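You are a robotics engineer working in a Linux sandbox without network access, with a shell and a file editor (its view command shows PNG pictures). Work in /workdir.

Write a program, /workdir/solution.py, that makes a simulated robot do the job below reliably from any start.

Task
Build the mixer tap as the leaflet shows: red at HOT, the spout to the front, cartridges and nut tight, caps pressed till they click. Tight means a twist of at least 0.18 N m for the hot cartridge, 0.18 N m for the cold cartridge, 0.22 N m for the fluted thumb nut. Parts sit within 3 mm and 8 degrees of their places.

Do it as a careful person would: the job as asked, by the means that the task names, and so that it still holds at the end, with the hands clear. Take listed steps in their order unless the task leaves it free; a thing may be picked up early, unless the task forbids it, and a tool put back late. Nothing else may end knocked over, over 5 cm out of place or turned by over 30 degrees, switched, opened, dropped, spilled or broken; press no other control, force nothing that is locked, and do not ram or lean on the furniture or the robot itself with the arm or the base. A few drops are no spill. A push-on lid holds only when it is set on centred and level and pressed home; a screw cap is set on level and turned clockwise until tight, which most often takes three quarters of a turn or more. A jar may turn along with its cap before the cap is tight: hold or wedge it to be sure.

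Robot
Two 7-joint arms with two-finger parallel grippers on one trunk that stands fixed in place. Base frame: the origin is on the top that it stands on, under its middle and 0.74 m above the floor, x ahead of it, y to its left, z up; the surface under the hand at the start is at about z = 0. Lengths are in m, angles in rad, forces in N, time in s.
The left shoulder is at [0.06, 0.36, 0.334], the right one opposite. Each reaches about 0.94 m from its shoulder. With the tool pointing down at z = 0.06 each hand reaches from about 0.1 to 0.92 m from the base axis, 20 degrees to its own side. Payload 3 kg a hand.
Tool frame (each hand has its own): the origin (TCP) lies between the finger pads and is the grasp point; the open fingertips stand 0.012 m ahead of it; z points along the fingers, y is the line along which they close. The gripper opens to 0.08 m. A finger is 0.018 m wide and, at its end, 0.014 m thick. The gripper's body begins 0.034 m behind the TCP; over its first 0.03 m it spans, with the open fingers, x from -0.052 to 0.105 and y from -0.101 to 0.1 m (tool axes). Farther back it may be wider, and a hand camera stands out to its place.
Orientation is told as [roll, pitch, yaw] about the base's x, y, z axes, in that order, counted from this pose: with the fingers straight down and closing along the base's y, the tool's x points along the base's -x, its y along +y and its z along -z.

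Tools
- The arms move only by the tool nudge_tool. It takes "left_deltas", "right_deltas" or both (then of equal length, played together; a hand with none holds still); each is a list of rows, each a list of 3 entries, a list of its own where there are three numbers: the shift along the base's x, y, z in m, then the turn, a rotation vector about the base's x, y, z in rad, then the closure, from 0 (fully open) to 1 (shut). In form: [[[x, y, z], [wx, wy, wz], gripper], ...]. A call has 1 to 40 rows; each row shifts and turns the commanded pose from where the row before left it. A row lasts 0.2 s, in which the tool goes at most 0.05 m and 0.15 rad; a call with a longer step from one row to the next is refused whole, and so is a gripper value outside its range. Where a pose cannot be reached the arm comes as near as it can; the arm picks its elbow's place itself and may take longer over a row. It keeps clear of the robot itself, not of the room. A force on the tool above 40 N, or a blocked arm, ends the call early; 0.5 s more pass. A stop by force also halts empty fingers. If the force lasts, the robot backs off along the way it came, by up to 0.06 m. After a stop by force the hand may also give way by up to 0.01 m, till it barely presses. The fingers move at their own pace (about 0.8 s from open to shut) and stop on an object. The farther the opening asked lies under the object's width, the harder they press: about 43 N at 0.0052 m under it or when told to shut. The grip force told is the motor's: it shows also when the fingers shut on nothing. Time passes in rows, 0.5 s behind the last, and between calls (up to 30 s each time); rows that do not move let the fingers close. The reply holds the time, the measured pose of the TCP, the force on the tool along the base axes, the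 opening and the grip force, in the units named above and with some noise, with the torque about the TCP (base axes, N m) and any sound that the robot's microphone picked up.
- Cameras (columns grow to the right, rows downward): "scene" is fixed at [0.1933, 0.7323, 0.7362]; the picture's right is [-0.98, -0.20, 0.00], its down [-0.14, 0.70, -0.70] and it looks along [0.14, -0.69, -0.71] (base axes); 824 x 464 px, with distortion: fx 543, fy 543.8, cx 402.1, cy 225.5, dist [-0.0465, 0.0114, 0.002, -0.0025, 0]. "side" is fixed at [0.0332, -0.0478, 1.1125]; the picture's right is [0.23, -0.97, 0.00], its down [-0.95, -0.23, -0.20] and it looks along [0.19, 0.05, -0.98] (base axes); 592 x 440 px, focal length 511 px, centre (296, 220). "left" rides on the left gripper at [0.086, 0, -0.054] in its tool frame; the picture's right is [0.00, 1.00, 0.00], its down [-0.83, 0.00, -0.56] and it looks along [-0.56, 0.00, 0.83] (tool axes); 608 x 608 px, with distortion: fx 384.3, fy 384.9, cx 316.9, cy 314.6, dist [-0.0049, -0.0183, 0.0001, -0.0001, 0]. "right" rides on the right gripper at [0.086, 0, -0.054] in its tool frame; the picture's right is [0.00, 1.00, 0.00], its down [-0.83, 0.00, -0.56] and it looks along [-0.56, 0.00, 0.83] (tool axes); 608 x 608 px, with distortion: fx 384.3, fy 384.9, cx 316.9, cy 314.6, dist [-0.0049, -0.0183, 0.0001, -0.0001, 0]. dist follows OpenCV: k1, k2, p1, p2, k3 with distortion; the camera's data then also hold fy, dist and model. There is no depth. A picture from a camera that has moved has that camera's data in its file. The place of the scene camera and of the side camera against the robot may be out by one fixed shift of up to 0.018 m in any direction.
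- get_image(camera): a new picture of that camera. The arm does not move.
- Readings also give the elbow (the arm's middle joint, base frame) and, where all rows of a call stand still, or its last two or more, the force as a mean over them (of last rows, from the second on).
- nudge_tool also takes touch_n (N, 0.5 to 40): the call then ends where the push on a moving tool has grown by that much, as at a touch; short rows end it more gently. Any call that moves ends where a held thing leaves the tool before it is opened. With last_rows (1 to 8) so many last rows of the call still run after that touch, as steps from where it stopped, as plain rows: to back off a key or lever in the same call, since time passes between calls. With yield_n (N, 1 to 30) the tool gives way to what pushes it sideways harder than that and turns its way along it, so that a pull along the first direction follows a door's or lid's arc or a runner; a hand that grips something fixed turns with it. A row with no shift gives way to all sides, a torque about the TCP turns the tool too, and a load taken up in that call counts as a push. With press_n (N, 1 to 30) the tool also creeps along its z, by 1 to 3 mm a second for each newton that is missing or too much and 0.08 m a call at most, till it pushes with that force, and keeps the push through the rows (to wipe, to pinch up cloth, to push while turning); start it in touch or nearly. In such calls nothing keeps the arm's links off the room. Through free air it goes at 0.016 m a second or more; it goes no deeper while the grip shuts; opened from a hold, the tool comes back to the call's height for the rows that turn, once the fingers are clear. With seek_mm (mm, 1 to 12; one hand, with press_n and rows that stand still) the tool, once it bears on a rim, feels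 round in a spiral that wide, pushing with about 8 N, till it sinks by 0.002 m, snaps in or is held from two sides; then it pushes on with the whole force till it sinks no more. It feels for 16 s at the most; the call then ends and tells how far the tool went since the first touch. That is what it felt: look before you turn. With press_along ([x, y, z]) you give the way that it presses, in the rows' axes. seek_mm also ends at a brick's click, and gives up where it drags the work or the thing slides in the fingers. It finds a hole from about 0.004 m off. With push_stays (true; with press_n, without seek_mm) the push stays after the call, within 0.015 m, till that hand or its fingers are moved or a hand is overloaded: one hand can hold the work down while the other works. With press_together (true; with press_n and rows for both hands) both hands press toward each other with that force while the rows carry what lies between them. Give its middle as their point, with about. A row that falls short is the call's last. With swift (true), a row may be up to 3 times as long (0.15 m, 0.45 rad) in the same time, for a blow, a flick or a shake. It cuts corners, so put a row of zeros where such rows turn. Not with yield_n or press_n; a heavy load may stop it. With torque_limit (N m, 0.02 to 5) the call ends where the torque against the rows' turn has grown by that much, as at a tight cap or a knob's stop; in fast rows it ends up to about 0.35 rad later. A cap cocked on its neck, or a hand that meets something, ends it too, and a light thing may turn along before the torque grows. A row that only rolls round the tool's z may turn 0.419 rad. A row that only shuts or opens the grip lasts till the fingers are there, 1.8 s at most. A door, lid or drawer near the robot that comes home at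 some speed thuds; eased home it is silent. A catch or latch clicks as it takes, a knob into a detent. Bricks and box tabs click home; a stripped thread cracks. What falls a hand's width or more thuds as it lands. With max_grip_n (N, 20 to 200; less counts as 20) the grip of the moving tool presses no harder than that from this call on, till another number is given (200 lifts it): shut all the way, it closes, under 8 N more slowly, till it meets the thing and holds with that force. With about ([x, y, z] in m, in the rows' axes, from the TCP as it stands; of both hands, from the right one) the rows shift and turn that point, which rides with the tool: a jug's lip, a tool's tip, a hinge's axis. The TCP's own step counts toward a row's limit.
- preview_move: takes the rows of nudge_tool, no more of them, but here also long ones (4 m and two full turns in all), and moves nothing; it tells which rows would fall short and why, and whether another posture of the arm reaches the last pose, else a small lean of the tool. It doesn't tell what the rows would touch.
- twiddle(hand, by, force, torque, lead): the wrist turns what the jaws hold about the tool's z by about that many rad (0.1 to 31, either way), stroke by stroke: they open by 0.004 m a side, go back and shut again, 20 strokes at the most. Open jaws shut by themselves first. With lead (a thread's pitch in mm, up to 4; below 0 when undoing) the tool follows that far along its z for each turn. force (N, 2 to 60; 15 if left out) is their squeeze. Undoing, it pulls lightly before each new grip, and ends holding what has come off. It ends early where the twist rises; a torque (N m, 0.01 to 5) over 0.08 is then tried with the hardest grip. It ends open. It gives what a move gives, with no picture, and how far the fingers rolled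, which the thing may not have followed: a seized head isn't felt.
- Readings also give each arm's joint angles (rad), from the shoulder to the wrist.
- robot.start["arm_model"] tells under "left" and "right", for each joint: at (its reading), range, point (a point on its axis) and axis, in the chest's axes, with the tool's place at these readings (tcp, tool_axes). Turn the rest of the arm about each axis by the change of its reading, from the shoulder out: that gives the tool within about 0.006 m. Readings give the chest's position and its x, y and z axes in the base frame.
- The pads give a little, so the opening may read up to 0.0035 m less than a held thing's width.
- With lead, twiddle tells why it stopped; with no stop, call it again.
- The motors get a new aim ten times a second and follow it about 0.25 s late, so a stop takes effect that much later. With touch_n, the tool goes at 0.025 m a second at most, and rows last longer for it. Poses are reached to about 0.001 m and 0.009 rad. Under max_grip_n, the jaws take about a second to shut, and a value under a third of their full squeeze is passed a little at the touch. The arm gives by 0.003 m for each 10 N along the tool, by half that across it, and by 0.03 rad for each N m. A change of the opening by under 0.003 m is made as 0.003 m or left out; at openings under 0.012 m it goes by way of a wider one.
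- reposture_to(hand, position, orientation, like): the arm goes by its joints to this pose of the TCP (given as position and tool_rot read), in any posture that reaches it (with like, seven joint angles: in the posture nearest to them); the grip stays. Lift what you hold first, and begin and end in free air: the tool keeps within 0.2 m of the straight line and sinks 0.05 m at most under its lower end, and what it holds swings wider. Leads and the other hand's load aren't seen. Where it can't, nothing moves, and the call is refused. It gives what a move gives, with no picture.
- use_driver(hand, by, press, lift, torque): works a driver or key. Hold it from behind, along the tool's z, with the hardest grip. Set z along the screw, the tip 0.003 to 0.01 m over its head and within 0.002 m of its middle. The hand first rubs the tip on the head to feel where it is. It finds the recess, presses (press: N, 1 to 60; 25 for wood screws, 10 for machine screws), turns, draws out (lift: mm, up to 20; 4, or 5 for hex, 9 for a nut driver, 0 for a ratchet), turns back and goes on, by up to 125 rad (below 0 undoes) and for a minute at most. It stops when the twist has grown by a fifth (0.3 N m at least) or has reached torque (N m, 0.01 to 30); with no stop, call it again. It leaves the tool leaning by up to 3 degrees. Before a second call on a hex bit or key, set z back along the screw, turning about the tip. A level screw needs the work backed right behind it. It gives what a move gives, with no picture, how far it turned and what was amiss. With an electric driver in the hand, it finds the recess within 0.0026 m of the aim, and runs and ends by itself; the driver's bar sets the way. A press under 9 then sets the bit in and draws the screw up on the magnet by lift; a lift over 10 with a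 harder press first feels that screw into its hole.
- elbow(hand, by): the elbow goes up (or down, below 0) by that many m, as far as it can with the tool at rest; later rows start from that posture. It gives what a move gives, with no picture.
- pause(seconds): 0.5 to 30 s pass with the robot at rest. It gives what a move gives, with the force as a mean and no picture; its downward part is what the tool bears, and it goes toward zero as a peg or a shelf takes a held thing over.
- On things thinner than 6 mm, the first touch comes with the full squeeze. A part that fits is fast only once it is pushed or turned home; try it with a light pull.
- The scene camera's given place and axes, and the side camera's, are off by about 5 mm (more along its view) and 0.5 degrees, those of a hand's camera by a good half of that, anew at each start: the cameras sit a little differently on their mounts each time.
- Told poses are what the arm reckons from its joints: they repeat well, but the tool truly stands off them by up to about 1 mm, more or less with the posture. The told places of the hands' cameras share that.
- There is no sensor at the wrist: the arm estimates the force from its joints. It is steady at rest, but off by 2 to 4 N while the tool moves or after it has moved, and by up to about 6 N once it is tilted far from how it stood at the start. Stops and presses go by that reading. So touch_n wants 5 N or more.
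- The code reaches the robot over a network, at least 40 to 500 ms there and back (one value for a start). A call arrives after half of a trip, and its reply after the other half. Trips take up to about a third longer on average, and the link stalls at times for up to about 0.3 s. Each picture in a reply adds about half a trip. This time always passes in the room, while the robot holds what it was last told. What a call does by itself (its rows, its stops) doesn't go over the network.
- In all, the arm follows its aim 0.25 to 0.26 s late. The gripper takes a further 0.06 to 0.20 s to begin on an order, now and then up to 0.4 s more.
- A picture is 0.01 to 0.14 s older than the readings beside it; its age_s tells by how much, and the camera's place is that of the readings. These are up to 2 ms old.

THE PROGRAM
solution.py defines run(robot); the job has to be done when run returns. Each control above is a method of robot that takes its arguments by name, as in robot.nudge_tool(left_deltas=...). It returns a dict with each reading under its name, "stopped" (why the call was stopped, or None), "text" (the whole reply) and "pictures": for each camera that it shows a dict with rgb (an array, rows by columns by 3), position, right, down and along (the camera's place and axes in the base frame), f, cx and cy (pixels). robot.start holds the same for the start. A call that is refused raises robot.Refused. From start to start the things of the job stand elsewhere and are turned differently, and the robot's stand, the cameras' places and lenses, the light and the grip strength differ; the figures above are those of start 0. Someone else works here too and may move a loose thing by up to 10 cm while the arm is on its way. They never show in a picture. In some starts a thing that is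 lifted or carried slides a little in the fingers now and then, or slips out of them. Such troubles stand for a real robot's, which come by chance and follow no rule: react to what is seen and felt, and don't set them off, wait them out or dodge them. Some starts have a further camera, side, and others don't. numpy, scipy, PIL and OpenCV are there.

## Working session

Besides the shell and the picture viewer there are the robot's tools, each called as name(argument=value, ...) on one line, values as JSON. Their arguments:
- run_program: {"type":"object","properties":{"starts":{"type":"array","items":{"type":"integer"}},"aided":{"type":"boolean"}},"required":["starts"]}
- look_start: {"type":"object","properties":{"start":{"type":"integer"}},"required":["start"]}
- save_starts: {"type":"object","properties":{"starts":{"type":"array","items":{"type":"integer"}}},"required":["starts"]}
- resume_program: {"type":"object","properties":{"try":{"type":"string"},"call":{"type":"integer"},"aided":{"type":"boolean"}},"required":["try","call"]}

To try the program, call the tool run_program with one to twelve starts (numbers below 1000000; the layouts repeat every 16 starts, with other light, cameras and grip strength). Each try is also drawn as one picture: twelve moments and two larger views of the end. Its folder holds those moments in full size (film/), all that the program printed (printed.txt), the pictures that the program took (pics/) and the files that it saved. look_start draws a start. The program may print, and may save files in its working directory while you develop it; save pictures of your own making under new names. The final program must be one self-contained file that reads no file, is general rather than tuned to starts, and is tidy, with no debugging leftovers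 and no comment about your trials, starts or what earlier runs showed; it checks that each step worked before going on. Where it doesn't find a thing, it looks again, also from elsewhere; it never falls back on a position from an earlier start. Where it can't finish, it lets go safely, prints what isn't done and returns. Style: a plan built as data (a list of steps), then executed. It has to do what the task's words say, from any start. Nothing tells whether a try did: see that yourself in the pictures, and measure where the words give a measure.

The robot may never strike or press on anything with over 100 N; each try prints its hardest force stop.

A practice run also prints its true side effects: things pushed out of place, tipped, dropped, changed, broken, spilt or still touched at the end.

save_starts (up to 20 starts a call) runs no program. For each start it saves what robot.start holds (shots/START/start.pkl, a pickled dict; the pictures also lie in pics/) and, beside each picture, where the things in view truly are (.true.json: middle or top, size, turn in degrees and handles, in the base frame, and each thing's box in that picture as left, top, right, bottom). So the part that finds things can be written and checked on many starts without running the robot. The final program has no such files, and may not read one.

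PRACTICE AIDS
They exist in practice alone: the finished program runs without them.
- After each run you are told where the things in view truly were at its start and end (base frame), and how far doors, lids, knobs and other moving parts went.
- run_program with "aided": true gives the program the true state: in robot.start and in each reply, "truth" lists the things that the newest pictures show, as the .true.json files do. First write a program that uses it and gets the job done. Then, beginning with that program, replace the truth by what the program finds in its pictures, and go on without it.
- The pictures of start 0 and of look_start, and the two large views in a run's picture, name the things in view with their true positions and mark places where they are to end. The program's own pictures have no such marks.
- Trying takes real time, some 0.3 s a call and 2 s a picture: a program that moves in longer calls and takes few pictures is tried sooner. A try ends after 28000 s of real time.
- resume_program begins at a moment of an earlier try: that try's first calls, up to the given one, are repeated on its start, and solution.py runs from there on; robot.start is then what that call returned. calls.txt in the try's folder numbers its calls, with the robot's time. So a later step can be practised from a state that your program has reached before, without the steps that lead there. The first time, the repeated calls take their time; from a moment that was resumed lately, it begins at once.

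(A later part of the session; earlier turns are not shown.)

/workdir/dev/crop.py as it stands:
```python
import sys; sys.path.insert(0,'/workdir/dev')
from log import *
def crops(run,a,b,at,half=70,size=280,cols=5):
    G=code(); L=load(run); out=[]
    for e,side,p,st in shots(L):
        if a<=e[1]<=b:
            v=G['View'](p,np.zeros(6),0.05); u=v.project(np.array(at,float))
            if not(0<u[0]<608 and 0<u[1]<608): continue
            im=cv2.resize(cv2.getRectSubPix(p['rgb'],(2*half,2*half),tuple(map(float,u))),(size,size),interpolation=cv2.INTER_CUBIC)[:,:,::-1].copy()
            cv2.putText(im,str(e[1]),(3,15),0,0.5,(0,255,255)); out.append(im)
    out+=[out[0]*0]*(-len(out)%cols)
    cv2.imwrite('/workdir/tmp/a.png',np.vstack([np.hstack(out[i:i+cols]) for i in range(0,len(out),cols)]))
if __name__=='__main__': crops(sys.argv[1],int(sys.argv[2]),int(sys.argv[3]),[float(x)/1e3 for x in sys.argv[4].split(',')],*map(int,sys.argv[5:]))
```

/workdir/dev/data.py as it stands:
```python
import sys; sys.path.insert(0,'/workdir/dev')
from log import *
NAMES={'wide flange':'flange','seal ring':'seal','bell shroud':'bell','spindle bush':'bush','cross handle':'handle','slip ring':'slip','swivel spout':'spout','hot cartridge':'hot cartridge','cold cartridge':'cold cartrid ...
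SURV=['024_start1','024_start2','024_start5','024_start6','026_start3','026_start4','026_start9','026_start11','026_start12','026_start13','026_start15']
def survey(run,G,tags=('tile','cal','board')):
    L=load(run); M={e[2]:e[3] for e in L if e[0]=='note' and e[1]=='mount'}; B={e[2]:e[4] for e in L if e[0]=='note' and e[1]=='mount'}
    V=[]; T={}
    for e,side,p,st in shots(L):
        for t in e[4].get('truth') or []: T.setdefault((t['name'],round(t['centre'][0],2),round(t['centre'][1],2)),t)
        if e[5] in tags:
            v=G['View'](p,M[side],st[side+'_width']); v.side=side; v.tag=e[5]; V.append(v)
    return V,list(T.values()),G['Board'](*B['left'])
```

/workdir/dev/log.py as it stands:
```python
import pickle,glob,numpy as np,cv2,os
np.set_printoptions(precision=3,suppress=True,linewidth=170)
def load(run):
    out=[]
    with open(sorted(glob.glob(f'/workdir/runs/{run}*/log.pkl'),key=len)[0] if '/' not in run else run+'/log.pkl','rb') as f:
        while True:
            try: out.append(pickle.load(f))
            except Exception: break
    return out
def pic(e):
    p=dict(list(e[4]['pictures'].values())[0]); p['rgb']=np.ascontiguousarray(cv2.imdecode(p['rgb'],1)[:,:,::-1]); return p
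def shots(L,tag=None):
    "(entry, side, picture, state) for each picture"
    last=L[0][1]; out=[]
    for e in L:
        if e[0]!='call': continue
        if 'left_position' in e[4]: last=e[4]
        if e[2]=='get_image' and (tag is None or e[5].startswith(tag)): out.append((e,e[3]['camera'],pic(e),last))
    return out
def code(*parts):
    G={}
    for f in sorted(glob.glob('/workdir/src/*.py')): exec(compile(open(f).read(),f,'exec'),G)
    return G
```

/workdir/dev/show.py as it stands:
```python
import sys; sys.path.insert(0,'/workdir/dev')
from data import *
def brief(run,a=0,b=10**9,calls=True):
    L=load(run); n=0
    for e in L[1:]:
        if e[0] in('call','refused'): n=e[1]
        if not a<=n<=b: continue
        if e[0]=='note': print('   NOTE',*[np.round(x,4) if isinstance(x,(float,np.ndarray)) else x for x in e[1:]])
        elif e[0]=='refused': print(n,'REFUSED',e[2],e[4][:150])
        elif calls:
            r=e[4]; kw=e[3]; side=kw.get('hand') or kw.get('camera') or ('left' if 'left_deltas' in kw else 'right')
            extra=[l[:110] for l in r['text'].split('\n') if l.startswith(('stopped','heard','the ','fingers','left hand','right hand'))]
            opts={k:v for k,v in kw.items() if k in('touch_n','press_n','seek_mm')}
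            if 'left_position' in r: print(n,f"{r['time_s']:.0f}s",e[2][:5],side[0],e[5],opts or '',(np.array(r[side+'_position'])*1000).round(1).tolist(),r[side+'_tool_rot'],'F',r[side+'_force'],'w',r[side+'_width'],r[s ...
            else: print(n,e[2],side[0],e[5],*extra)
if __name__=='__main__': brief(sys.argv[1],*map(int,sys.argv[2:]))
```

```bash
cd /workdir && export OMP_NUM_THREADS=1; python dev/show.py 049_start47 40 104 | cut -c1-260; python dev/crop.py 049_start47 0 70 386,-87,6 40 240 6
```

```text
40 1594s repos r tile  [433.1, -435.6, 653.3] [0.001, 0.002, -0.201] F [1.3, 0.0, 2.8] w 0.0132 0.1
41 1598s repos l cal  [357.3, 40.3, 240.8] [0.0, 0.595, -0.822] F [1.3, -2.3, -1.6] w 0.0 28.2
42 get_image l cal
43 1601s repos l cal  [356.1, 161.9, 158.3] [0.005, 0.0, -2.127] F [0.2, -1.0, -0.3] w 0.0 28.4
44 get_image l cal
45 1604s repos l cal  [336.7, -30.3, 160.6] [0.002, 0.603, -1.412] F [-0.4, -0.4, -1.3] w 0.0 28.5
46 get_image l cal
47 1606s repos l cal  [303.7, 135.5, 163.7] [0.002, 0.147, -0.204] F [-0.5, -0.4, -0.9] w 0.0 28.5
48 get_image l cal
49 1608s repos l cal  [314.2, 9.0, 165.0] [0.002, 0.201, 0.6] F [0.3, -0.5, -0.6] w 0.0 29.0
50 get_image l cal
51 1615s repos l cal  [341.2, 54.1, 165.2] [0.0, 0.204, 2.182] F [-0.8, -0.6, -1.1] w 0.0 28.7
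52 get_image l cal
   NOTE mount left [-0.001  0.001 -0.002 -0.007  0.002  0.004] [array([0.369, 0.07 ]), np.float64(-0.0004260864920229108)]
53 1621s repos l tile  [208.5, 190.6, 289.0] [-0.003, 0.503, -0.852] F [0.2, -1.7, 0.1] w 0.0 28.2
54 get_image l tile
55 1623s repos l tile  [512.0, 195.9, 289.5] [-0.002, 0.503, -0.351] F [-1.5, -0.3, -1.3] w 0.0 28.9
56 get_image l tile
57 1626s repos l tile  [210.0, 467.8, 289.8] [0.0, 0.499, 0.621] F [-0.8, -1.8, -2.1] w 0.0 28.7
58 get_image l tile
59 1628s repos l tile  [512.8, 462.6, 289.8] [-0.004, 0.499, 0.223] F [0.7, -0.2, -1.1] w 0.0 28.5
60 get_image l tile
   NOTE step set the blue cap on the cold seat
   NOTE plan blue cap left {'at': array([ 0.386, -0.087,  0.017]), 'yaw': np.float64(-1.832595714594046), 'lean': 0.5} 0.03 1.3609 False
61 1636s nudge l tile  [512.6, 463.0, 289.4] [-0.004, 0.499, 0.225] F [0.5, 0.0, -0.8] w 0.03 0.0
62 1638s repos l tile  [385.6, -87.5, 159.8] [-0.003, 0.499, -1.836] F [-0.3, -0.2, -0.3] w 0.03 0.0
63 preview_move l tile
64 1642s nudge l tile {'touch_n': 8} [385.4, -87.1, 70.9] [-0.003, 0.497, -1.834] F [0.8, 0.8, 0.2] w 0.03 0.0
65 get_image l pre blue cap
   NOTE pre blue cap [ 0.386 -0.087  0.   ] 0.0 [ 0.386 -0.088  0.   ] 0.0 0.3761 0.96
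66 1644s nudge l pre blue cap  [385.5, -88.1, 46.5] [-0.003, 0.497, -1.834] F [0.3, -0.5, 0.8] w 0.03 0.0
67 1646s nudge l pre blue cap {'touch_n': 6} [385.7, -88.1, 15.6] [-0.003, 0.497, -1.834] F [-0.6, 1.1, 1.3] w 0.03 0.0
68 1647s nudge l pre blue cap  [385.7, -88.1, 15.8] [-0.003, 0.497, -1.834] F [-0.6, 1.0, 1.5] w 0.021 37.0
69 preview_move l carry blue cap
70 1652s nudge l carry blue cap  [369.1, -8.4, 119.1] [0.0, 0.501, -0.789] F [0.5, 0.5, 0.3] w 0.021 37.3
71 1654s nudge l insert blue cap {'touch_n': 6} [369.3, -8.3, 113.1] [0.0, 0.501, -0.791] F [0.6, 0.7, 0.4] w 0.021 36.8 stopped in row 6 (left hand): the force on the tool changed by as much as was asked; the commanded pose now li
72 1655s nudge l insert blue cap {'touch_n': 10} [369.4, -8.3, 113.1] [0.0, 0.501, -0.791] F [0.4, 0.6, 0.7] w 0.021 36.8 stopped in row 4 (left hand): the force on the tool changed by as much as was asked; the commanded pose now li
73 1672s nudge l insert blue cap {'press_n': 10, 'seek_mm': 4} [368.4, -9.5, 112.5] [0.005, 0.497, -0.805] F [4.7, 1.4, 4.5] w 0.021 36.8 the left tool went since the first touch: [-0.0007, -0.0011, -0.0008]
74 1673s nudge l insert blue cap {'touch_n': 10} [367.9, -9.6, 112.5] [-0.001, 0.503, -0.785] F [1.1, 0.4, -0.5] w 0.021 36.7 stopped in row 3 (left hand): the force on the tool changed by as much as was asked; the commanded pose now li
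   NOTE in blue cap 0.0967 0.093
75 1675s nudge l insert blue cap {'touch_n': 8} [367.6, -8.4, 117.1] [0.0, 0.501, -0.784] F [2.6, 1.5, -0.9] w 0.021 37.3
   NOTE trouble set the blue cap on the cold seat the blue cap did not go onto its place
   NOTE step set the blue cap on the cold seat
76 preview_move l carry blue cap
77 1681s nudge l carry blue cap  [229.9, -170.0, 21.3] [-0.002, 0.501, -0.77] F [-0.2, 0.2, -0.6] w 0.021 37.2
78 1682s nudge l insert blue cap {'touch_n': 6} [230.1, -169.8, 15.2] [-0.002, 0.501, -0.77] F [-0.1, -0.7, 1.4] w 0.021 37.8
   NOTE in blue cap -0.0006 0.0
79 1684s nudge l insert blue cap  [230.1, -169.8, 15.2] [-0.002, 0.501, -0.77] F [-0.2, -0.6, 0.5] w 0.03 0.1
80 1685s nudge l insert blue cap  [229.6, -169.5, 55.2] [-0.002, 0.499, -0.77] F [-1.3, -0.1, -0.3] w 0.03 0.1
81 1686s nudge l insert blue cap  [229.3, -169.6, 70.4] [-0.002, 0.499, -0.77] F [-1.4, 1.6, -1.2] w 0.03 0.0
82 1687s nudge l insert blue cap  [230.2, -169.9, 160.3] [-0.002, 0.499, -0.77] F [-1.0, 0.0, 0.3] w 0.03 0.0
83 1690s repos l tile  [380.7, 563.5, 654.3] [0.002, -0.004, 0.562] F [0.0, -0.1, -1.0] w 0.03 0.0
84 1694s repos r tile  [231.5, -156.0, 268.7] [0.003, 0.498, 1.442] F [2.0, -0.5, 2.2] w 0.0132 0.0
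85 get_image r tile
86 1696s repos r tile  [249.6, -165.1, 209.8] [-0.003, 0.499, 0.232] F [1.5, 0.6, 2.0] w 0.0132 0.1
87 get_image r tile
   NOTE plan blue cap left {'at': array([ 0.229, -0.17 ,  0.014]), 'yaw': np.float64(-1.3089969389957472), 'lean': 0} 0.042 0.0035 False
88 1701s repos r tile  [431.8, -436.4, 654.0] [0.005, 0.0, -0.199] F [0.2, 0.7, -0.1] w 0.0132 0.1
89 1702s nudge l tile  [380.9, 563.6, 653.8] [0.003, -0.004, 0.569] F [0.0, -0.6, -1.5] w 0.042 0.1
90 1706s repos l tile  [228.2, -170.1, 159.6] [-0.002, 0.002, -1.309] F [-0.7, 0.0, 0.8] w 0.042 0.1
91 preview_move l tile
92 1710s nudge l tile {'touch_n': 8} [228.4, -170.6, 68.7] [-0.003, 0.0, -1.309] F [-0.8, -1.4, 1.4] w 0.042 0.1
93 get_image l pre blue cap
   NOTE pre blue cap [ 0.229 -0.17   0.   ] 0.0 [ 0.23  -0.171  0.   ] 0.0 0.3373 0.8269
94 1711s nudge l pre blue cap  [229.7, -171.0, 43.8] [-0.003, 0.0, -1.309] F [-0.2, -1.6, -0.8] w 0.042 0.0
95 1714s nudge l pre blue cap {'touch_n': 6} [229.7, -171.0, 13.5] [-0.003, 0.0, -1.309] F [-0.8, -0.4, 1.1] w 0.042 0.1
96 1715s nudge l pre blue cap  [229.6, -170.9, 13.6] [-0.003, 0.0, -1.309] F [-0.7, -0.5, 1.2] w 0.021 37.0
97 preview_move l carry blue cap
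98 1720s nudge l carry blue cap  [368.9, -8.2, 117.2] [0.002, 0.0, -0.958] F [-1.2, -2.0, -0.8] w 0.021 36.5
99 1722s nudge l insert blue cap {'touch_n': 6} [369.2, -8.6, 111.0] [0.002, 0.0, -0.958] F [-1.1, -0.9, 1.2] w 0.021 37.4 stopped in row 5 (left hand): the force on the tool changed by as much as was asked; the commanded pose now li
100 1724s nudge l insert blue cap {'touch_n': 10} [369.2, -8.6, 110.9] [0.002, 0.0, -0.958] F [-1.1, -1.1, 0.7] w 0.021 37.2 stopped in row 4 (left hand): the force on the tool changed by as much as was asked; the commanded pose now li
101 1740s nudge l insert blue cap {'press_n': 10, 'seek_mm': 4} [368.2, -8.7, 109.9] [0.0, -0.002, -0.939] F [-0.5, -4.0, 7.1] w 0.021 37.0 the left tool went since the first touch: [-0.0008, -0.0001, -0.001]
102 1742s nudge l insert blue cap {'touch_n': 10} [368.2, -7.6, 109.9] [-0.002, -0.002, -0.956] F [-1.0, -1.3, 2.0] w 0.021 37.0 stopped in row 3 (left hand): the force on the tool changed by as much as was asked; the commanded pose now li
   NOTE in blue cap 0.0963 0.093
103 1744s nudge l insert blue cap {'touch_n': 8} [368.4, -6.2, 115.0] [0.0, -0.002, -0.956] F [-0.4, -1.5, -1.0] w 0.021 37.1
   NOTE trouble set the blue cap on the cold seat the blue cap did not go onto its place
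   NOTE step set the blue cap on the cold seat
104 preview_move l carry blue cap
```

View /workdir/tmp/a.png

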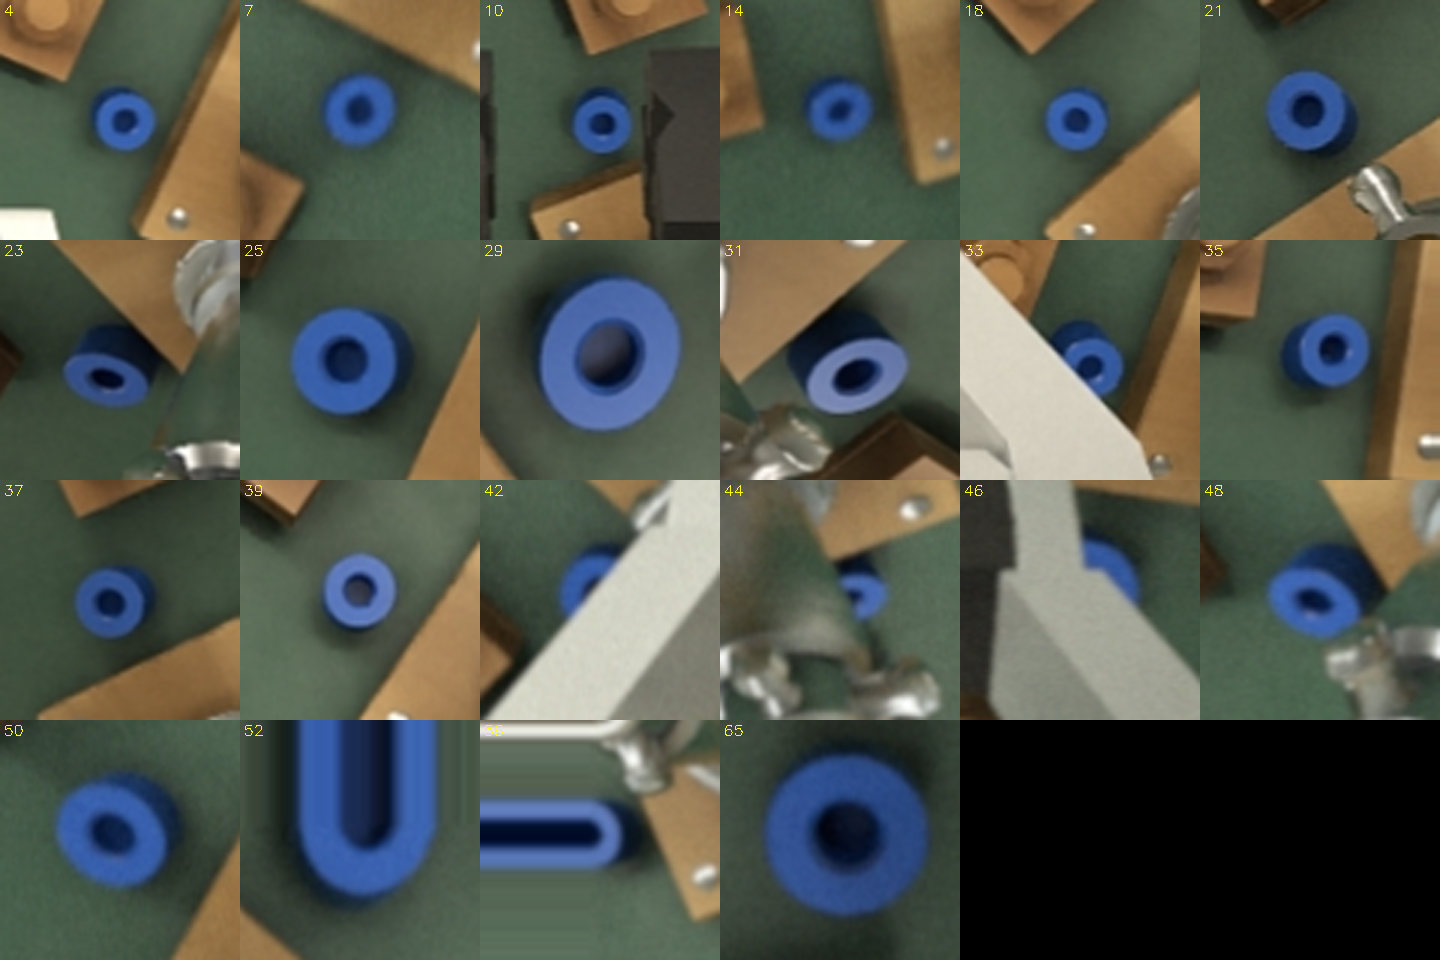

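```bash
cd /workdir && cat src/35_edges.py src/40_room.py src/45_sift.py
```

```text
# ---------------------------------------------------------------- measuring closely

def outline(kind, feet, axes, origin):
    """Points on the edges of a part, for many poses, as seen from the origin; and the way each edge runs."""
    ring = circle(40)
    back = axes.swapaxes(-1, -2)
    points = np.vstack([MM * (radius * ring + height * UP) for radius, height in kind.rims]) @ back + feet[:, None]
    ways = np.broadcast_to(np.tile(np.cross(UP, ring), (len(kind.rims), 1)) @ back, points.shape)
    if kind.limbs:
        core, along = kind.limb_points(0, 0)
        radius = norm(kind.limb_points(1, 0)[0] - core, axis=1)[:, None]
        core = core @ back + feet[:, None]
        along = np.broadcast_to(along @ back, core.shape)
        aside = np.cross(along, core - origin)
        aside *= radius / norm(aside, axis=-1, keepdims=True)
        points, ways = np.hstack([points, core + aside, core - aside]), np.hstack([ways, along, along])
    return points, ways


def edge_slopes(view, points, ways):
    """How steeply the picture changes across and along edges at these points, and whether it shows them."""
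    pixels = view.project(points)
    du, dv = np.split(unit(view.project(points + 0.2 * MM * ways) - pixels), 2, -1)
    by_u, by_v = (sample(slope, pixels) for slope in view.slopes)
    return norm(by_u * dv - by_v * du, axis=-1), norm(by_u * du + by_v * dv, axis=-1), sample(view.unhidden, pixels)


def edge_fit(view, kind, feet, axes):
    """For many poses of an upright part, how sharply the picture shows edges where the part has them."""
    across, _, seen = edge_slopes(view, *outline(kind, feet, axes, view.origin))
    return np.sum(seen * np.sqrt(across), -1) / (0.9 * seen.sum(-1) + 0.1 * seen.shape[-1])


def search(score, reaches, steps):
    """The offsets at which a score is highest, first on a grid and then ever more finely; and that score."""
    offsets, steps = grid(*map(span, reaches, steps)), np.array(steps, float)
    for _ in range(5):
        scores = np.concatenate([score(some) for some in np.array_split(offsets, len(offsets) // 1000 + 1)])
        best, steps = offsets[scores.argmax()], steps / 2
        offsets = best + grid(*map(span, 2 * steps * (np.array(reaches) > 0), steps))
    return best, float(scores.max())


def refine(view, part, aside=0.0, height=0.0, yaw=0.0):
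    """An upright part, moved and turned by up to so much to where its edges show best."""
    def score(offsets):
        return edge_fit(view, part.kind, part.foot + offsets[:, :3], turn(UP, part.yaw + offsets[:, 3]))

    reaches = [aside, aside, height, yaw * bool(part.kind.limbs)]
    best, sharpness = search(score, reaches, [0.5 * MM, 0.5 * MM, 0.7 * MM, 0.03])
    return Part(part.kind, part.foot + best[:3], part.yaw + best[3], sharpness)


def seal_sits(view, part):
    """Whether the brass ring of a seat shows all round, with black rubber round it."""
    rings = np.multiply.outer([8, 9, 10, 11, 13.5], circle(24))
    tones = sample(view.tones, view.project(part.foot + MM * (rings + 4.2 * UP)))
    return (tones[:4, :, 0] - tones[:4, :, 2]).max(0).min() > 0.12 and np.median(-dark(tones[4])) < 0.92


def ring_sits(views, foot):
    """Whether a slip ring hides the foot of the brass post, which the chrome under it would mirror."""
    shown = 0
    for view in views:
        near_side = foot + point(8.8 * MM * heading(bearing(view.origin - foot)), 0)
        shown = shown + golden(sample(view.tones, view.project(near_side + np.outer([0, 0.012], UP))))
    return bool(views) and shown[0] < 0.35 * shown[1]


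def face_shows(view, part):
    """How well the upper face of a part stands out where it is taken to be, from -1 to 1."""
    kind, ring = part.kind, circle(24)
    on, off = np.moveaxis(part.foot + MM * (np.multiply.outer(kind.bands, ring) + kind.face * UP), 1, 0)
    seen = view.sees(on) & view.sees(off)
    scores = contrast(kind, *(kind.tint(sample(view.tones, view.project(points))) for points in (on, off)))
    return float(np.min(np.sum(scores * seen, 1) / (seen.sum(1) + 1)))


# ---------------------------------------------------------------- keeping clear

def finger_boxes(opening):
    """Boxes (x, x, y, y, z, z in the tool frame) that enclose the two fingers."""
    sections = ((9, 14, -10, 12), (11, 24, -20, -10), (12, 34, -34, -20))
    return [(-half * MM, half * MM, *sorted((side * opening / 2, side * (opening / 2 + thick * MM))),
             back * MM, front * MM) for side in (1, -1) for half, thick, back, front in sections]


HAND_BOXES = MM * np.array([
    (-21, 21, -101, 101, -50, -34), (-30, 30, -101, 101, -100, -48), (-52, -20, -30, 30, -110, -44),
    (70, 106, -25, 25, -95, -38), (20, 80, -12, 12, -110, -60), (-46, 46, -46, 46, -165, -100)])


def box_surface(box, spacing):
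    lines = [np.linspace(low, high, int(np.ceil((high - low) / spacing)) + 1) for low, high in np.reshape(box, (3, 2))]
    points = grid(*lines)
    return points[np.any((points == points[0]) | (points == points[-1]), 1)]


@lru_cache(None)
def hand_surface(opening, spacing):
    """Points on the outside of the hand, in the tool frame."""
    boxes = [(box, 0.7 * spacing) for box in finger_boxes(opening)] + [(HAND_BOXES[0], spacing)]
    boxes += [(box, 1.6 * spacing) for box in HAND_BOXES[1:]]
    return np.vstack([box_surface(*box) for box in boxes])


def hand_at(pose, opening):
    return hand_surface(round(opening, 3), 6 * MM) @ pose.axes.T + pose.at


def post(xy, radius, top, end=None):
    """An upright solid on the table, round or drawn out to a second point, as one row of numbers."""
    return [*xy[:2], *(xy if end is None else end)[:2], radius, top]


def offsets_from_posts(points, posts):
    """How far points (..., n, 3) lie beside and above each of some solids (m, 6)."""
    posts = np.reshape(posts, (-1, 6))
    way = posts[:, 2:4] - posts[:, :2]
    dx, dy = points[..., :1] - posts[:, 0], points[..., 1:2] - posts[:, 1]
    share = np.clip((dx * way[:, 0] + dy * way[:, 1]) / (np.sum(way ** 2, 1) + 1e-12), 0, 1)
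    return np.hypot(dx - share * way[:, 0], dy - share * way[:, 1]) - posts[:, 4], points[..., 2:] - posts[:, 5]


def gap_to_posts(points, posts):
    """The least distance between points and solids; below 0 where they overlap."""
    aside, above = offsets_from_posts(points, posts)
    gaps = np.where((aside > 0) & (above > 0), np.hypot(aside, above), np.maximum(aside, above))
    return gaps.min((-1, -2), initial=1)


def trunk_posts(shoulders):
    """The parts of the robot that stand fixed on the table: the pole, its mount and the arms' feet."""
    posts = [post((-0.01, 0), 0.035, 2.0), post((-0.04, 0), 0.05, 0.1, (0.002, 0))]
    for x, y, _ in shoulders:
        posts += [post((x, y), 0.075, 0.3), post((x, y), 0.09, 0.125), post((x, y), 0.1, 0.07, (x - 0.1, y))]
    return posts


@dataclass
class Room:
    """What is known of the table and of everything on it."""
    sides: tuple
    leaflet: np.ndarray
    shoulders: list = field(default_factory=list)
    board: Board = None
    parts: list = field(default_factory=list)
    racks: list = field(default_factory=list)
    fitted: dict = field(default_factory=dict)
    mirages: list = field(default_factory=list)
    doubtful: list = field(default_factory=list)
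    lost_near: np.ndarray = None
    fell_near: np.ndarray = None

    def settle_round(self, board):
        self.board = board
        self.sides = (min(board.xy[1] - 0.7, -0.5), max(board.xy[1] + 0.7, 0.5))
        self.leaflet = board.xy + [[0.13, -0.6], [0.13, 0.6]]

    def posts(self, without=()):
        things = self.parts + self.racks + list(self.fitted.values()) + [self.board] * bool(self.board)
        return [solid for thing in things if thing not in without for solid in thing.posts()]

    def discounted(self, views, kind, share):
        """Views in which to look for a part of this kind: known things count by that share, its like not at all."""
        things = self.parts + list(self.fitted.values())
        ends = self.board.place(np.multiply(LABEL_AT, [[[1, 1, 1]], [[1, -1, 1]]]) + [[0, -0.018, 0], [0, 0.018, 0]])
        labels = [post(start, LABEL_HALF[0] + MM, LABEL_AT[2], end) for start, end in ends]
        chrome = [solid for solid in self.board.posts() if solid[5] > LABEL_AT[2]]
        known = labels + chrome + [solid for thing in things + self.mirages for solid in thing.posts()]
        like = [solid for thing in things if thing.kind is kind for solid in thing.posts()]
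        return [view.veiled(known, share).veiled(like, 0) for view in views]

    def gap_to_furniture(self, points):
        """The least distance of points from the walls and from the leaflet on its stand."""
        x, y, z = np.moveaxis(points, -1, 0)
        walls = np.minimum(np.minimum(y - self.sides[0], self.sides[1] - y), 0.83 - x)
        length = norm(self.leaflet[1] - self.leaflet[0])
        way = (self.leaflet[1] - self.leaflet[0]) / length
        dx, dy = np.moveaxis(points[..., :2] - self.leaflet[0], -1, 0)
        along, before = dx * way[0] + dy * way[1], dy * way[0] - dx * way[1]
        face = (before - 0.004) * np.sin(LEAFLET_SLOPE) + z * np.cos(LEAFLET_SLOPE)
        beside = np.maximum(-along, along - length) - 0.01
        return np.minimum(walls, np.maximum(np.maximum(face, beside), z - LEAFLET_TOP)).min(-1)

    def gap(self, points, without=()):
        posts = np.reshape(self.posts(without), (-1, 6))
        low, high = (f(points.reshape(-1, 3), 0) for f in (np.min, np.max))
        beside = np.maximum(np.minimum(posts[:, :2], posts[:, 2:4]) - high[:2],
                            low[:2] - np.maximum(posts[:, :2], posts[:, 2:4]))
        near = (beside.max(1) - posts[:, 4] < 0.04) & (posts[:, 5] > low[2] - 0.04)
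        return np.minimum(np.minimum(gap_to_posts(points, posts[near]), self.gap_to_furniture(points)), 0.04)

    def heights_over(self, points, margin):
        """For sets of points (k, n, 3), how far each set is above the table and the things within a margin of it."""
        posts = np.array(self.posts())
        near = offsets_from_posts(points.mean(1), posts)[0] < 0.18
        offsets = (offsets_from_posts(some, posts[which]) for some, which in zip(points, near))
        return np.minimum([above[aside < margin].min(initial=1) for aside, above in offsets], points[..., 2].min(1))

    def gaps_on_table(self, area):
        """For each place in an area, how far it is from the furniture and from the robot."""
        rows, trunk = area.points(0.0)[..., None, :], trunk_posts(self.shoulders)
        return self.gap_to_furniture(rows), np.array([gap_to_posts(row, trunk) for row in rows])

    def open_table(self, area):
        """Where in an area the bare table lies, off the board, the leaflet and the robot."""
        on_board = abs((area.xy - self.board.xy) @ turn(UP, self.board.yaw)[:2, :2]) < BOARD_HALF
        to_furniture, to_robot = self.gaps_on_table(area)
        return ~on_board.all(-1) & (to_furniture > 0) & (to_robot > -0.01) & (area.xy[..., 0] > -0.03)

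    def take_stock(self, views, area, wanted):
        """Adds the wanted parts that the views show in an area, and finds the racks there anew."""
        coarse = Area(area.xy.mean((0, 1)), np.ptp(area.xy, (0, 1)) / 2, 3 * MM)
        racks = find_racks(views, coarse, self.open_table(coarse))
        racks += [old for old in self.racks if all(norm(old.xy - new.xy) > 0.12 for new in racks)]
        self.racks = racks
        allowed, found = self.open_table(area), []
        for kind in (kind for kind in wanted if len(self.of_kind(kind)) < wanted[kind]):
            found += candidates(views, area, kind, 0.0, allowed)
            if kind.racked:
                found += [part for part in candidates(views, area, kind, kind.racked * MM, allowed)
                          if any(rack.holds(part.foot) for rack in racks)]
        for part in sorted(found, key=self.likelihood, reverse=True):
            taken = any(norm((part.foot - other.foot)[:2]) < (part.kind.radius + other.kind.radius - 5) * MM
                        for other in self.parts + [seen for seen in self.mirages if seen.kind is part.kind])
            if self.likelihood(part) > 0.72 and not taken and len(self.of_kind(part.kind)) < wanted[part.kind]:
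                part.yaw += sum(rack.yaw for rack in racks if rack.holds(part.foot))
                self.parts.append(part)

    def likelihood(self, part):
        """A find's score, weighed by where it lies and by how much of the part was checked."""
        if part.foot[2] > 0:
            return part.score + 0.15
        on_rack = gap_to_posts(part.foot[None], [solid for rack in self.racks for solid in rack.posts()]) < 0
        if on_rack or gap_to_posts(part.foot[None], trunk_posts(self.shoulders)) < 0.01:
            return 0.0
        return part.score + 0.12 * bool(part.kind.limbs) - 0.1 * bool(part.kind.racked)

    def of_kind(self, kind):
        return [part for part in self.parts if part.kind is kind]


# ---------------------------------------------------------------- finding a part that fell

class Ground:
    """How high the known things stand round a place: what a part that fell there may lie on."""

    def __init__(self, room, near, reach):
        self.area = area = Area(near[:2], reach, 1.5 * MM)
        self.heights = np.zeros(area.xy.shape[:2], np.float32)
        for *ends, radius, top in sorted(room.posts(), key=lambda solid: solid[5]):
            cells = np.rint((np.reshape(ends, (2, 2)) - area.xy[0, 0]) / area.step).astype(int)[:, ::-1].tolist()
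            cv2.line(self.heights, *cells, float(top), max(1, int(2 * (radius - 2.5 * MM) / area.step)))
        self.barred = np.float32(np.minimum(*room.gaps_on_table(area)) < 0)

    def clearance(self, kind, feet, axes):
        """For many poses of a part, how far it is above what is under it."""
        core, hull = (kind.hull(share).astype(np.float32) @ axes.swapaxes(1, 2) + feet[:, None] for share in (0.75, 1))
        return np.minimum((core[..., 2] - self.area.value_at(self.heights, core[..., :2])).min(1), hull[..., 2].min(1))

    def tinted_places(self, views, kind):
        """The places round which all views that show them have much of a part's colour; the more, the less known."""
        size, shares = int(2 * kind.drum[0] * MM / self.area.step), []
        for view in views:
            pixels = view.project(self.area.points(self.heights + min(kind.drum[0], kind.height / 2) * MM))
            values, seen = sample(view.tinted(kind.tint), pixels), sample(view.unhidden, pixels)
            if seen.any():
                standing_out = contrast(kind, values, np.median(values[seen > 0])) > 0.7
                shares.append(np.where(seen > 0, cv2.blur(standing_out * seen, (size, size)), 2))
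        least = np.min(shares + [np.full(self.heights.shape, 2)], 0)
        return self.area.xy[(self.barred == 0) & (least > 0.1) & (least < 2)]

    def strew(self, kind, places, random):
        """Middles and axes of a part as it might have come to rest at each place."""
        count = len(places)
        tilts = random.choice([0, np.pi / 2, np.pi, np.nan], count, p=[0.15, 0.25, 0.05, 0.55])
        tilts = np.where(np.isnan(tilts), random.triangular(0, 0.4, np.pi, count), tilts)
        tilts *= random.choice([-1, 1], count)
        spins = random.normal(0, 0.2 if kind.limbs == 1 else np.pi, count)  # a long limb lies nearly level
        axes = Rotation.from_euler('zxz', np.c_[spins, tilts, random.uniform(-np.pi, np.pi, count)]).as_matrix()
        middles, axes = np.c_[places, np.zeros(count)].astype(np.float32), axes.astype(np.float32)
        middles[:, 2] -= self.clearance(kind, middles - apply(axes, kind.middle), axes)
        return middles, axes


def pose_score(views, kind, ground, blur, edges, doubt=0.15):
    """A function that tells how well poses of a part, by their middles and axes, fit the views and the ground.

    A flat part on its edge is doubted, since any line looks like one.
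    """
    blur *= np.clip(min(kind.drum[0], kind.height) / 4, 1.8, 5) * MM

    def score(middles, axes):
        feet, axes = (middles - apply(axes, kind.middle)).astype(np.float32), axes.astype(np.float32)
        clear = ground.clearance(kind, feet, axes) / MM
        sunk, upright = -clear - (12 if kind.brass else 2), axes[:, 2, 2]
        unlikely = 0.03 * np.clip(np.maximum(sunk, clear - 8), 0, 30) + 0.04 * (upright < -0.6)
        unlikely += doubt * (kind.height < 0.5 * kind.radius) * (abs(upright) < 0.4)
        unlikely += 0.4 * ground.area.value_at(ground.barred, middles[:, :2])
        return 0.5 * colour_fit(views, kind, feet, axes, blur) + (edges and rim_fit(views, kind, feet, axes)) - unlikely
    return score


def locate(views, kind, ground):
    """The likeliest poses of a part that lies anyhow on the ground, the best first."""
    random = np.random.default_rng(len(views))
    places = ground.tinted_places(views, kind)
    if not len(places):
        return []
    strewn = [ground.strew(kind, random.choice(places, 5000), random) for _ in range(min(16, len(places) // 100 + 2))]
    middles, axes = (np.vstack(some) for some in zip(*strewn))
    middles, axes, _ = evolve(pose_score(views, kind, ground, 1, False), middles, axes,
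                              [(200, 50, 3 * MM, 0.25), (90, 60, 2 * MM, 0.15)], 6, random)
    middles, axes, scores = evolve(pose_score(views, kind, ground, 0.7, True), middles, axes,
                                   [(40, 60, 1.5 * MM, 0.12), (20, 60, MM, 0.08), (4, 1, MM, 0)], 4, random)
    return [Fallen(kind, middle - some @ kind.middle, some, score)
            for middle, some, score in zip(middles, axes, scores)]


def level_fit(score, kind, middle, axes, bare):
    """A part that stands or lies level with about this middle and these axes, where it scores best."""
    if bare:
        middle = point(middle, -((kind.hull() - kind.middle) @ axes[2]).min())
    shows_turn = bool(kind.limbs or abs(axes[2, 2]) < 0.5)
    best, value = search(lambda offsets: score(middle + offsets[:, :3], turn(UP, offsets[:, 3]) @ axes),
                         [3 * MM, 3 * MM, 4 * MM * (not bare), 0.05 * shows_turn], [MM, MM, MM, 0.05])
    axes = turn(UP, best[3]) @ axes
    return Fallen(kind, middle + best[:3] - axes @ kind.middle, axes, value)


def level_axes(kind, axes):
    """The attitudes near these axes in which a part rests on a level top."""
    if abs(axes[2, 2]) > 0.85:
        flips = (0, np.pi) if kind.under and kind.limbs != 1 and not kind.brass else (0,)
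        return [turn(UP, bearing(axes[:, 0])) @ turn([1, 0, 0], flip) for flip in flips]
    rolls = abs(axes[2, 2]) < 0.3 and (kind.height > kind.radius or kind.hole) and not kind.limbs
    return [turn(UP, bearing(axes[:, 2])) @ turn([0, 1, 0], np.pi / 2)] * bool(rolls)


def inspect(views, guess, ground):
    """The pose of a part, fitted to close views, from a guess that may have it the wrong way round."""
    kind, random = guess.kind, np.random.default_rng(len(views))
    middles, axes = ground.strew(kind, guess.middle[:2] + random.normal(0, 4 * MM, (8000, 2)), random)
    flipped = guess.axes @ Rotation.from_euler('zx', grid(np.arange(8) * np.pi / 4, [0, np.pi])).as_matrix()
    middles, axes = np.vstack([middles, np.tile(guess.middle, (16, 1))]), np.vstack([axes, flipped])
    middles, axes, _ = evolve(pose_score(views, kind, ground, 1, False, 0.03), middles, axes,
                              [(100, 50, 2 * MM, 0.15)], 1, random)
    rounds = [(50, 60, MM, 0.1), (24, 80, 0.7 * MM, 0.06), (10, 100, 0.4 * MM, 0.04), (4, 100, 0.2 * MM, 0.02),
              (1, 1, MM, 0)]
    score = pose_score(views, kind, ground, 0.6, True, 0.03)
    (middle,), (axes,), (best,) = evolve(score, middles, axes, rounds, 1, random)
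    if axes[2, 2] < 0 and not kind.under:
        axes = axes @ turn([1, 0, 0], np.pi)
    round_it = middle + (kind.hull(1.3 if abs(axes[2, 2]) > 0.85 else 1.0) - kind.middle) @ axes.T
    bare = not ground.area.value_at(ground.heights, round_it[:, :2]).any()
    fits = [level_fit(score, kind, middle, level, bare) for level in level_axes(kind, axes)]
    fits.append(Fallen(kind, middle - axes @ kind.middle, axes, best - (0.2 if bare else 0.04)))
    part = max(fits, key=lambda part: part.score)
    under = np.median(ground.area.value_at(ground.heights, part.foot[:2] + kind.hull(0.75)[:, :2]))
    if part.tilt < 0.01 and abs(under - part.foot[2]) < 4 * MM:
        part.foot[2] = under
    return part
```

```bash
cd /workdir && cat src/50_arm.py
```

```text
# ---------------------------------------------------------------- the arms

class Link:
    """The robot, with its latest readings and the sounds it has heard."""

    def __init__(self, robot):
        self.robot = robot
        self.readings = robot.start
        self.sounds = []

    def call(self, name, **arguments):
        try:
            reply = getattr(self.robot, name)(**arguments)
        except self.robot.Refused as refusal:
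            raise Trouble(f'{name} was refused: {refusal}') from refusal
        if 'left_position' in reply:
            self.readings = reply
            self.sounds += [line for line in reply['text'].splitlines() if line.startswith('heard')]
        return reply


class Arm:
    """One arm: where it is told to be, what it holds, and its moves."""

    def __init__(self, link, room, side):
        start = link.robot.start
        self.link, self.room, self.side = link, room, side
        self.chain = Chain(start['arm_model'][side], np.array(start['chest position']), start['chest axes'])
        self.other = None
        self.mount = np.zeros(6)
        self.board = None
        self.hold = None
        self.way = None
        self.rests = {}
        self.opening = FULL_OPENING
        self.take_measured_pose()

    def read(self, name):
        return np.array(self.link.readings[f'{self.side}_{name}'])

    def measured_axes(self):
        return Rotation.from_euler('xyz', self.read('tool_rot')).as_matrix() @ FINGERS_DOWN

    def take_measured_pose(self):
        _, lean, yaw = self.read('tool_rot')
        self.pose = Pose(self.read('position'), yaw, lean)
        self.axes = self.measured_axes()

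    def foot_height(self):
        return self.hold.foot_at(self.read('position'), self.measured_axes())[2]

    def bearing_to(self, xy):
        return bearing(xy[:2] - self.chain.shoulder[:2])

    # -- what is clear

    def gap_to_robot(self, hand, links, other_joints):
        """The least distance from the fixed parts of the robot, its shoulders and its other arm."""
        trunk = trunk_posts(self.room.shoulders)
        tcp, axes, _, _ = self.other.chain.forward(other_joints)
        others = np.vstack([self.other.chain.links(other_joints),
                            tcp + np.array([[0, 0.05, -0.05], [0, -0.05, -0.05]]) @ axes.T])
        return np.min([
            gap_to_posts(hand, trunk),
            gap_to_posts(links[..., 6:, :], trunk[:2]) - LINK_RADIUS,
            norm(hand[..., None, :] - links[..., None, :5, :], axis=-1).min((-1, -2)) - LINK_RADIUS,
            norm(hand[..., None, :] - others, axis=-1).min((-1, -2)) - LINK_RADIUS - 0.025,
            norm(links[..., None, :] - others, axis=-1).min((-1, -2)) - 2 * LINK_RADIUS - 0.025], 0)

    def gap_of_wrist(self, joints):
        """For each posture, how far the wrist keeps above the table and from the things on it."""
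        wrist = self.chain.links(joints)[..., -6:-1, :]
        return np.minimum(gap_to_posts(wrist, self.room.posts()), wrist[..., 2].min(-1)) - LINK_RADIUS

    def gaps(self, joints, other_joints=None):
        """For each posture, how far the arm and its load keep from the room and from the robot."""
        tcp, axes, _, _ = self.chain.forward(joints)
        surface = np.vstack([hand_surface(0.06, 0.022)] + ([self.hold.surface] if self.hold else []))
        hand = surface @ axes.swapaxes(-1, -2) + tcp[..., None, :]
        links = self.chain.links(joints)
        room = np.min([self.room.gap(hand), hand[..., 2].min(-1), self.gap_of_wrist(joints),
                       self.room.gap_to_furniture(links[..., 3:, :]) - LINK_RADIUS], 0)
        if other_joints is None:
            other_joints = self.other.read('joint angles')
        return room, self.gap_to_robot(hand, links, other_joints)

    def posture(self, pose):
        """The easiest posture with the elbow up that reaches a pose, and its strain; (None, inf) without one."""
        joints = self.chain.inverse(pose)
        if len(joints):
            links = self.chain.links(joints)
            free = (links[:, 7, 2] > 0.38) & (abs(joints[:, 2]) < 0.8) & (abs(joints[:, 4]) < 1.5)
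            free &= self.room.gap_to_furniture(links[:, 3:]) > LINK_RADIUS + 0.01
            strain = np.where(free, self.chain.strain(joints), np.inf)
            if strain.min() < 6:
                return joints[strain.argmin()], strain.min()
        return None, np.inf

    # -- straight moves

    def row(self, shift=(0, 0, 0), spin=(0, 0, 0)):
        return [[float(v) for v in shift], [float(v) for v in spin], float(1 - self.opening / FULL_OPENING)]

    def rows(self, start, axes, goal, step):
        shift, spin = difference(start, axes, goal)
        count = int(max(1, np.ceil(norm(shift) / step), np.ceil(norm(spin) / 0.14)))
        return [self.row(shift / count, spin / count)] * count

    def nudge(self, rows, **options):
        return self.move('nudge_tool', **{f'{self.side}_deltas': rows}, **options)

    def move(self, name, **arguments):
        """Makes one call that moves this arm, and notes where a stop has left it."""
        reply = self.link.call(name, **arguments)
        if 'now the measured one' in reply['text']:
            self.take_measured_pose()
        if self.hold and (self.read('grip_force') < 8 or self.read('width') < self.hold.narrowest()):
            self.take_measured_pose()
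            name, self.hold, self.room.fell_near = self.hold.kind.name, None, self.pose.at
            raise Dropped(f'the {name} slipped out of the {self.side} hand')
        return reply

    def can_glide(self, *poses):
        starts = [(self.pose.at, self.axes)] + [(pose.at, pose.axes) for pose in poses]
        rows = [self.row(*difference(*start, goal)) for start, goal in zip(starts, poses)]
        return 'fall short' not in self.link.call('preview_move', **{f'{self.side}_deltas': rows})['text']

    def glide(self, goal, step=0.04, **options):
        """Goes to a pose in a straight line. False where a touch or a limit ended the move early."""
        start = self.pose
        way = goal.at - start.at
        rows = self.rows(start.at, self.axes, goal, max(step, norm(way) / 39))
        reply = self.nudge(rows, **options)
        if "on the row's line" in reply['text']:
            share = (self.read('position') - start.at) @ way / (way @ way)
            self.pose = Pose(start.at + share * way, start.yaw + share * wrap(goal.yaw - start.yaw),
                             start.lean + share * (goal.lean - start.lean))
        elif reply['stopped'] or 'out of reach' in reply['text'] or norm(self.read('position') - goal.at) > 0.015:
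            self.take_measured_pose()
            return False
        else:
            self.pose = goal
        self.axes = self.pose.axes
        return self.pose is goal

    def feel(self, goal, force=6, step=3 * MM):
        """Goes gently to a pose until it meets that force. True where it got there."""
        return self.glide(goal, step, touch_n=force)

    def set_opening(self, opening, grip=200):
        if opening != self.opening:
            self.opening = opening
            self.nudge([self.row()], max_grip_n=grip)

    def leave(self):
        """Goes up into free air, by the way that it came down if it is still on it."""
        way, self.way = self.way, None
        if way:
            self.glide(self.pose.level(max(self.pose.at[2], min(way.gate.at[2], way.pose.at[2] + LOOK_HEIGHT))), 0.02)
            self.glide(replace(way.gate, yaw=self.pose.yaw, lean=self.pose.lean))
        elif self.pose.at[2] < TRAVEL_HEIGHT - 2 * MM:
            self.glide(self.pose.level(TRAVEL_HEIGHT), 0.02)

    # -- carrying

    def low_ways(self, goal):
        """Chains of poses to over a goal, each only as high as the hand and its load need; the lowest first."""
        here, line, spin = self.pose, (goal.at - self.pose.at)[:2], wrap(goal.yaw - self.pose.yaw)
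        surface = np.vstack([hand_surface(round(float(self.read('width')), 2), 0.013), self.hold.surface])
        ways = []
        for bow, spin in product((0, -0.06, 0.06, -0.13, 0.13), (spin, spin - 2 * np.pi * np.sign(spin))):
            shares = np.linspace(0, 1, int(np.clip(max((norm(line) + abs(bow)) / 0.015, abs(spin) / 0.12), 6, 36)))
            aside = bow * heading(bearing(line) + np.pi / 2)
            xy = here.at[:2] + np.outer(shares, line) + np.outer(np.sin(np.pi * shares ** 1.5), aside)
            yaws, leans = here.yaw + shares * spin, here.lean + shares * (goal.lean - here.lean)
            points = surface @ attitude(yaws, leans).swapaxes(1, 2) + np.c_[xy, 0 * shares][:, None]
            needed = maximum_filter(CARRY_GAP - self.room.heights_over(points, CARRY_GAP), 3)
            needed[:2] = np.maximum(needed[:2], here.at[2] + CARRY_GAP)
            covered = np.r_[0, np.cumsum(norm(np.diff(xy, axis=0), axis=1))] + 0.05 * abs(spin) * shares
            z = np.max(needed - 2 * abs(covered - covered[:, None]), 1)
            z[0], z[-1] = max(z[0], here.at[2]), max(z[-1], goal.at[2])
            ways.append((z.mean() * covered[-1], [Pose(*entry) for entry in zip(np.c_[xy, z], yaws, leans)]))
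        return [poses for _, poses in sorted(ways, key=lambda way: way[0])]

    def can_follow(self, poses):
        """Whether the arm can follow a chain of poses with ease, clear of the robot and the furniture."""
        postures, strains = zip(*(self.posture(poses[i]) for i in np.linspace(0, len(poses) - 1, 9).astype(int)))
        if max(strains) > min(6, max(2, strains[0] + 0.7, strains[-1] + 0.7)):
            return False
        postures = np.array(postures)
        if abs(np.diff(postures, axis=0)).max() > 1.3:
            return False
        between = np.linspace(postures[:-1], postures[1:], 4, axis=1).reshape(-1, 7)
        hands = np.array([hand_surface(0.06, 0.022) @ pose.axes.T + pose.at for pose in poses])
        return all(gap.min() > min(0.015, gap[0] - MM, gap[-1] - MM)
                   for gap in (self.gaps(between)[1], self.room.gap_to_furniture(hands)))

    def carry(self, *goals):
        """Carries the load low to a pose, from which the arm reaches the further ones. False without a move."""
        for poses in islice(filter(self.can_follow, self.low_ways(goals[0])), 3):
            if self.can_glide(*poses, *goals):
                starts = [(self.pose.at, self.axes)] + [(pose.at, pose.axes) for pose in poses]
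                rows = [row for start, pose in zip(starts, poses + [goals[0]]) for row in self.rows(*start, pose, 0.02)]
                self.way = None
                for first in range(0, len(rows), 40):
                    reply = self.nudge(rows[first:first + 40])
                    if reply['stopped'] or 'out of reach' in reply['text']:
                        self.take_measured_pose()
                        if 'left the tool' in reply['text']:  # it only gave in the grip, and is still held
                            return self.carry(*goals)
                        raise Trouble(f'the {self.side} arm was stopped on its way')
                self.pose, self.axes = goals[0], goals[0].axes
                return True
        return False

    # -- moves through free air

    def routes(self, goal):
        """Lists of poses that end at the goal, the more direct ones first."""
        here = self.pose
        middle = Pose((here.at + goal.at) / 2, here.yaw + wrap(goal.yaw - here.yaw) / 2, (here.lean + goal.lean) / 2)
        yield [goal]
        for rise in (0.03, 0.1):
            yield [middle.moved(rise * UP), goal]
        outward = self.bearing_to(middle.at)
        ahead = Pose(point(self.chain.shoulder[:2] + 0.42 * heading(outward), 0.32), outward)
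        high_here, high_goal = (pose.level(max(pose.at[2], 0.32)) for pose in (here, goal))
        yield from ([ahead, goal], [high_here, high_goal, goal], [high_here, ahead, goal], [ahead, high_goal, goal],
                    [high_here, ahead, high_goal, goal], [self.rest_pose(), goal])

    def checked(self, route):
        """The postures along a route if it is clear all the way, else None."""
        postures = [self.read('joint angles')] + [self.posture(pose)[0] for pose in route]
        if any(joints is None for joints in postures):
            return None
        for start, end in zip(postures, postures[1:]):
            for gap, wanted in zip(self.gaps(np.linspace(start, end, 25)), (0.015, 0.025)):
                if gap.min() < min(wanted, gap[0] - MM, gap[-1] - MM):
                    return None
        return postures[1:]

    def travel(self, goal):
        """Goes through free air to a pose, by the first route that is clear and that the arm accepts."""
        for attempt in range(4):
            checked = ((route, self.checked(route)) for route in islice(self.routes(goal), attempt, None))
            legs = next((zip(route, postures) for route, postures in checked if postures), None)
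            if legs and all(self.swing(*leg) for leg in legs):
                return
            higher = self.pose.moved(0.08 * UP)
            if not legs and not (higher.at[2] < 0.42 and self.can_glide(higher) and self.glide(higher)):
                break
        raise OutOfReach(f'the {self.side} arm finds no clear way')

    def swing(self, pose, joints):
        """Goes to a pose by the joints, or in a straight line where the arm refuses that. False without a move."""
        try:
            reply = self.move('reposture_to', hand=self.side, position=pose.at.tolist(), like=joints.tolist(),
                              orientation=[0.0, float(pose.lean), float(wrap(pose.yaw))])
        except Dropped:
            raise
        except Trouble:
            near = abs(joints - self.read('joint angles')).max() < 1.2
            return near and self.can_glide(pose) and self.glide(pose)
        if reply['stopped']:
            raise Trouble(f'the {self.side} arm was stopped on its way')
        self.pose, self.axes = pose, pose.axes
        return True

    def rest_pose(self):
        """High up, and turned away from the other arm as far as there is room."""
        shoulder = self.chain.shoulder
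        room = min(abs(side - shoulder[1]) for side in self.room.sides if side * shoulder[1] > 0)
        yaw = np.sign(shoulder[1]) * np.arcsin(np.clip((room - 0.2) / 0.38, 0, 0.7))
        return Pose(shoulder + point(0.38 * heading(yaw), 0.32), yaw)

    def resting_joints(self):
        pose = self.rest_pose()
        if pose.yaw not in self.rests:
            self.rests[pose.yaw] = self.posture(pose)[0]
        return self.rests[pose.yaw]

    def rest(self):
        if norm(self.pose.at - self.rest_pose().at) > 0.02:
            self.travel(self.rest_pose())

    # -- looking

    def look(self):
        picture = self.link.call('get_image', camera=self.side)['pictures'][self.side]
        return View(picture, self.mount, float(self.read('width')), self, self.pose)

    def viewpoint(self, target, distance, turns, leans):
        """The easiest of these attitudes from which the camera can be aimed at a point, or None."""
        best, least = None, np.inf
        for rank, (yaw, lean) in enumerate(grid(self.bearing_to(target) + np.array(turns), leans)):
            if 0.15 * rank < least:
                pose = Pose(target - attitude(yaw, lean) @ (CAMERA_AT + distance * CAMERA_ALONG), yaw, lean)
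                joints, strain = self.posture(pose)
                if strain + 0.15 * rank < least and min(self.gaps(joints)) > 0.025:
                    best, least = pose, strain + 0.15 * rank
        return best

    def look_at(self, target, distance, yaw=0.0, leans=STRAIGHT_DOWN):
        """A list with one view of a point, or an empty one where the camera cannot be brought there."""
        self.other.rest()
        pose = self.viewpoint(target, distance, yaw + np.array([0, -0.3, 0.3, -0.7, 0.7]), leans)
        if pose is None:
            return []
        try:
            self.travel(pose)
        except Trouble:
            return []
        return [self.look()]
```

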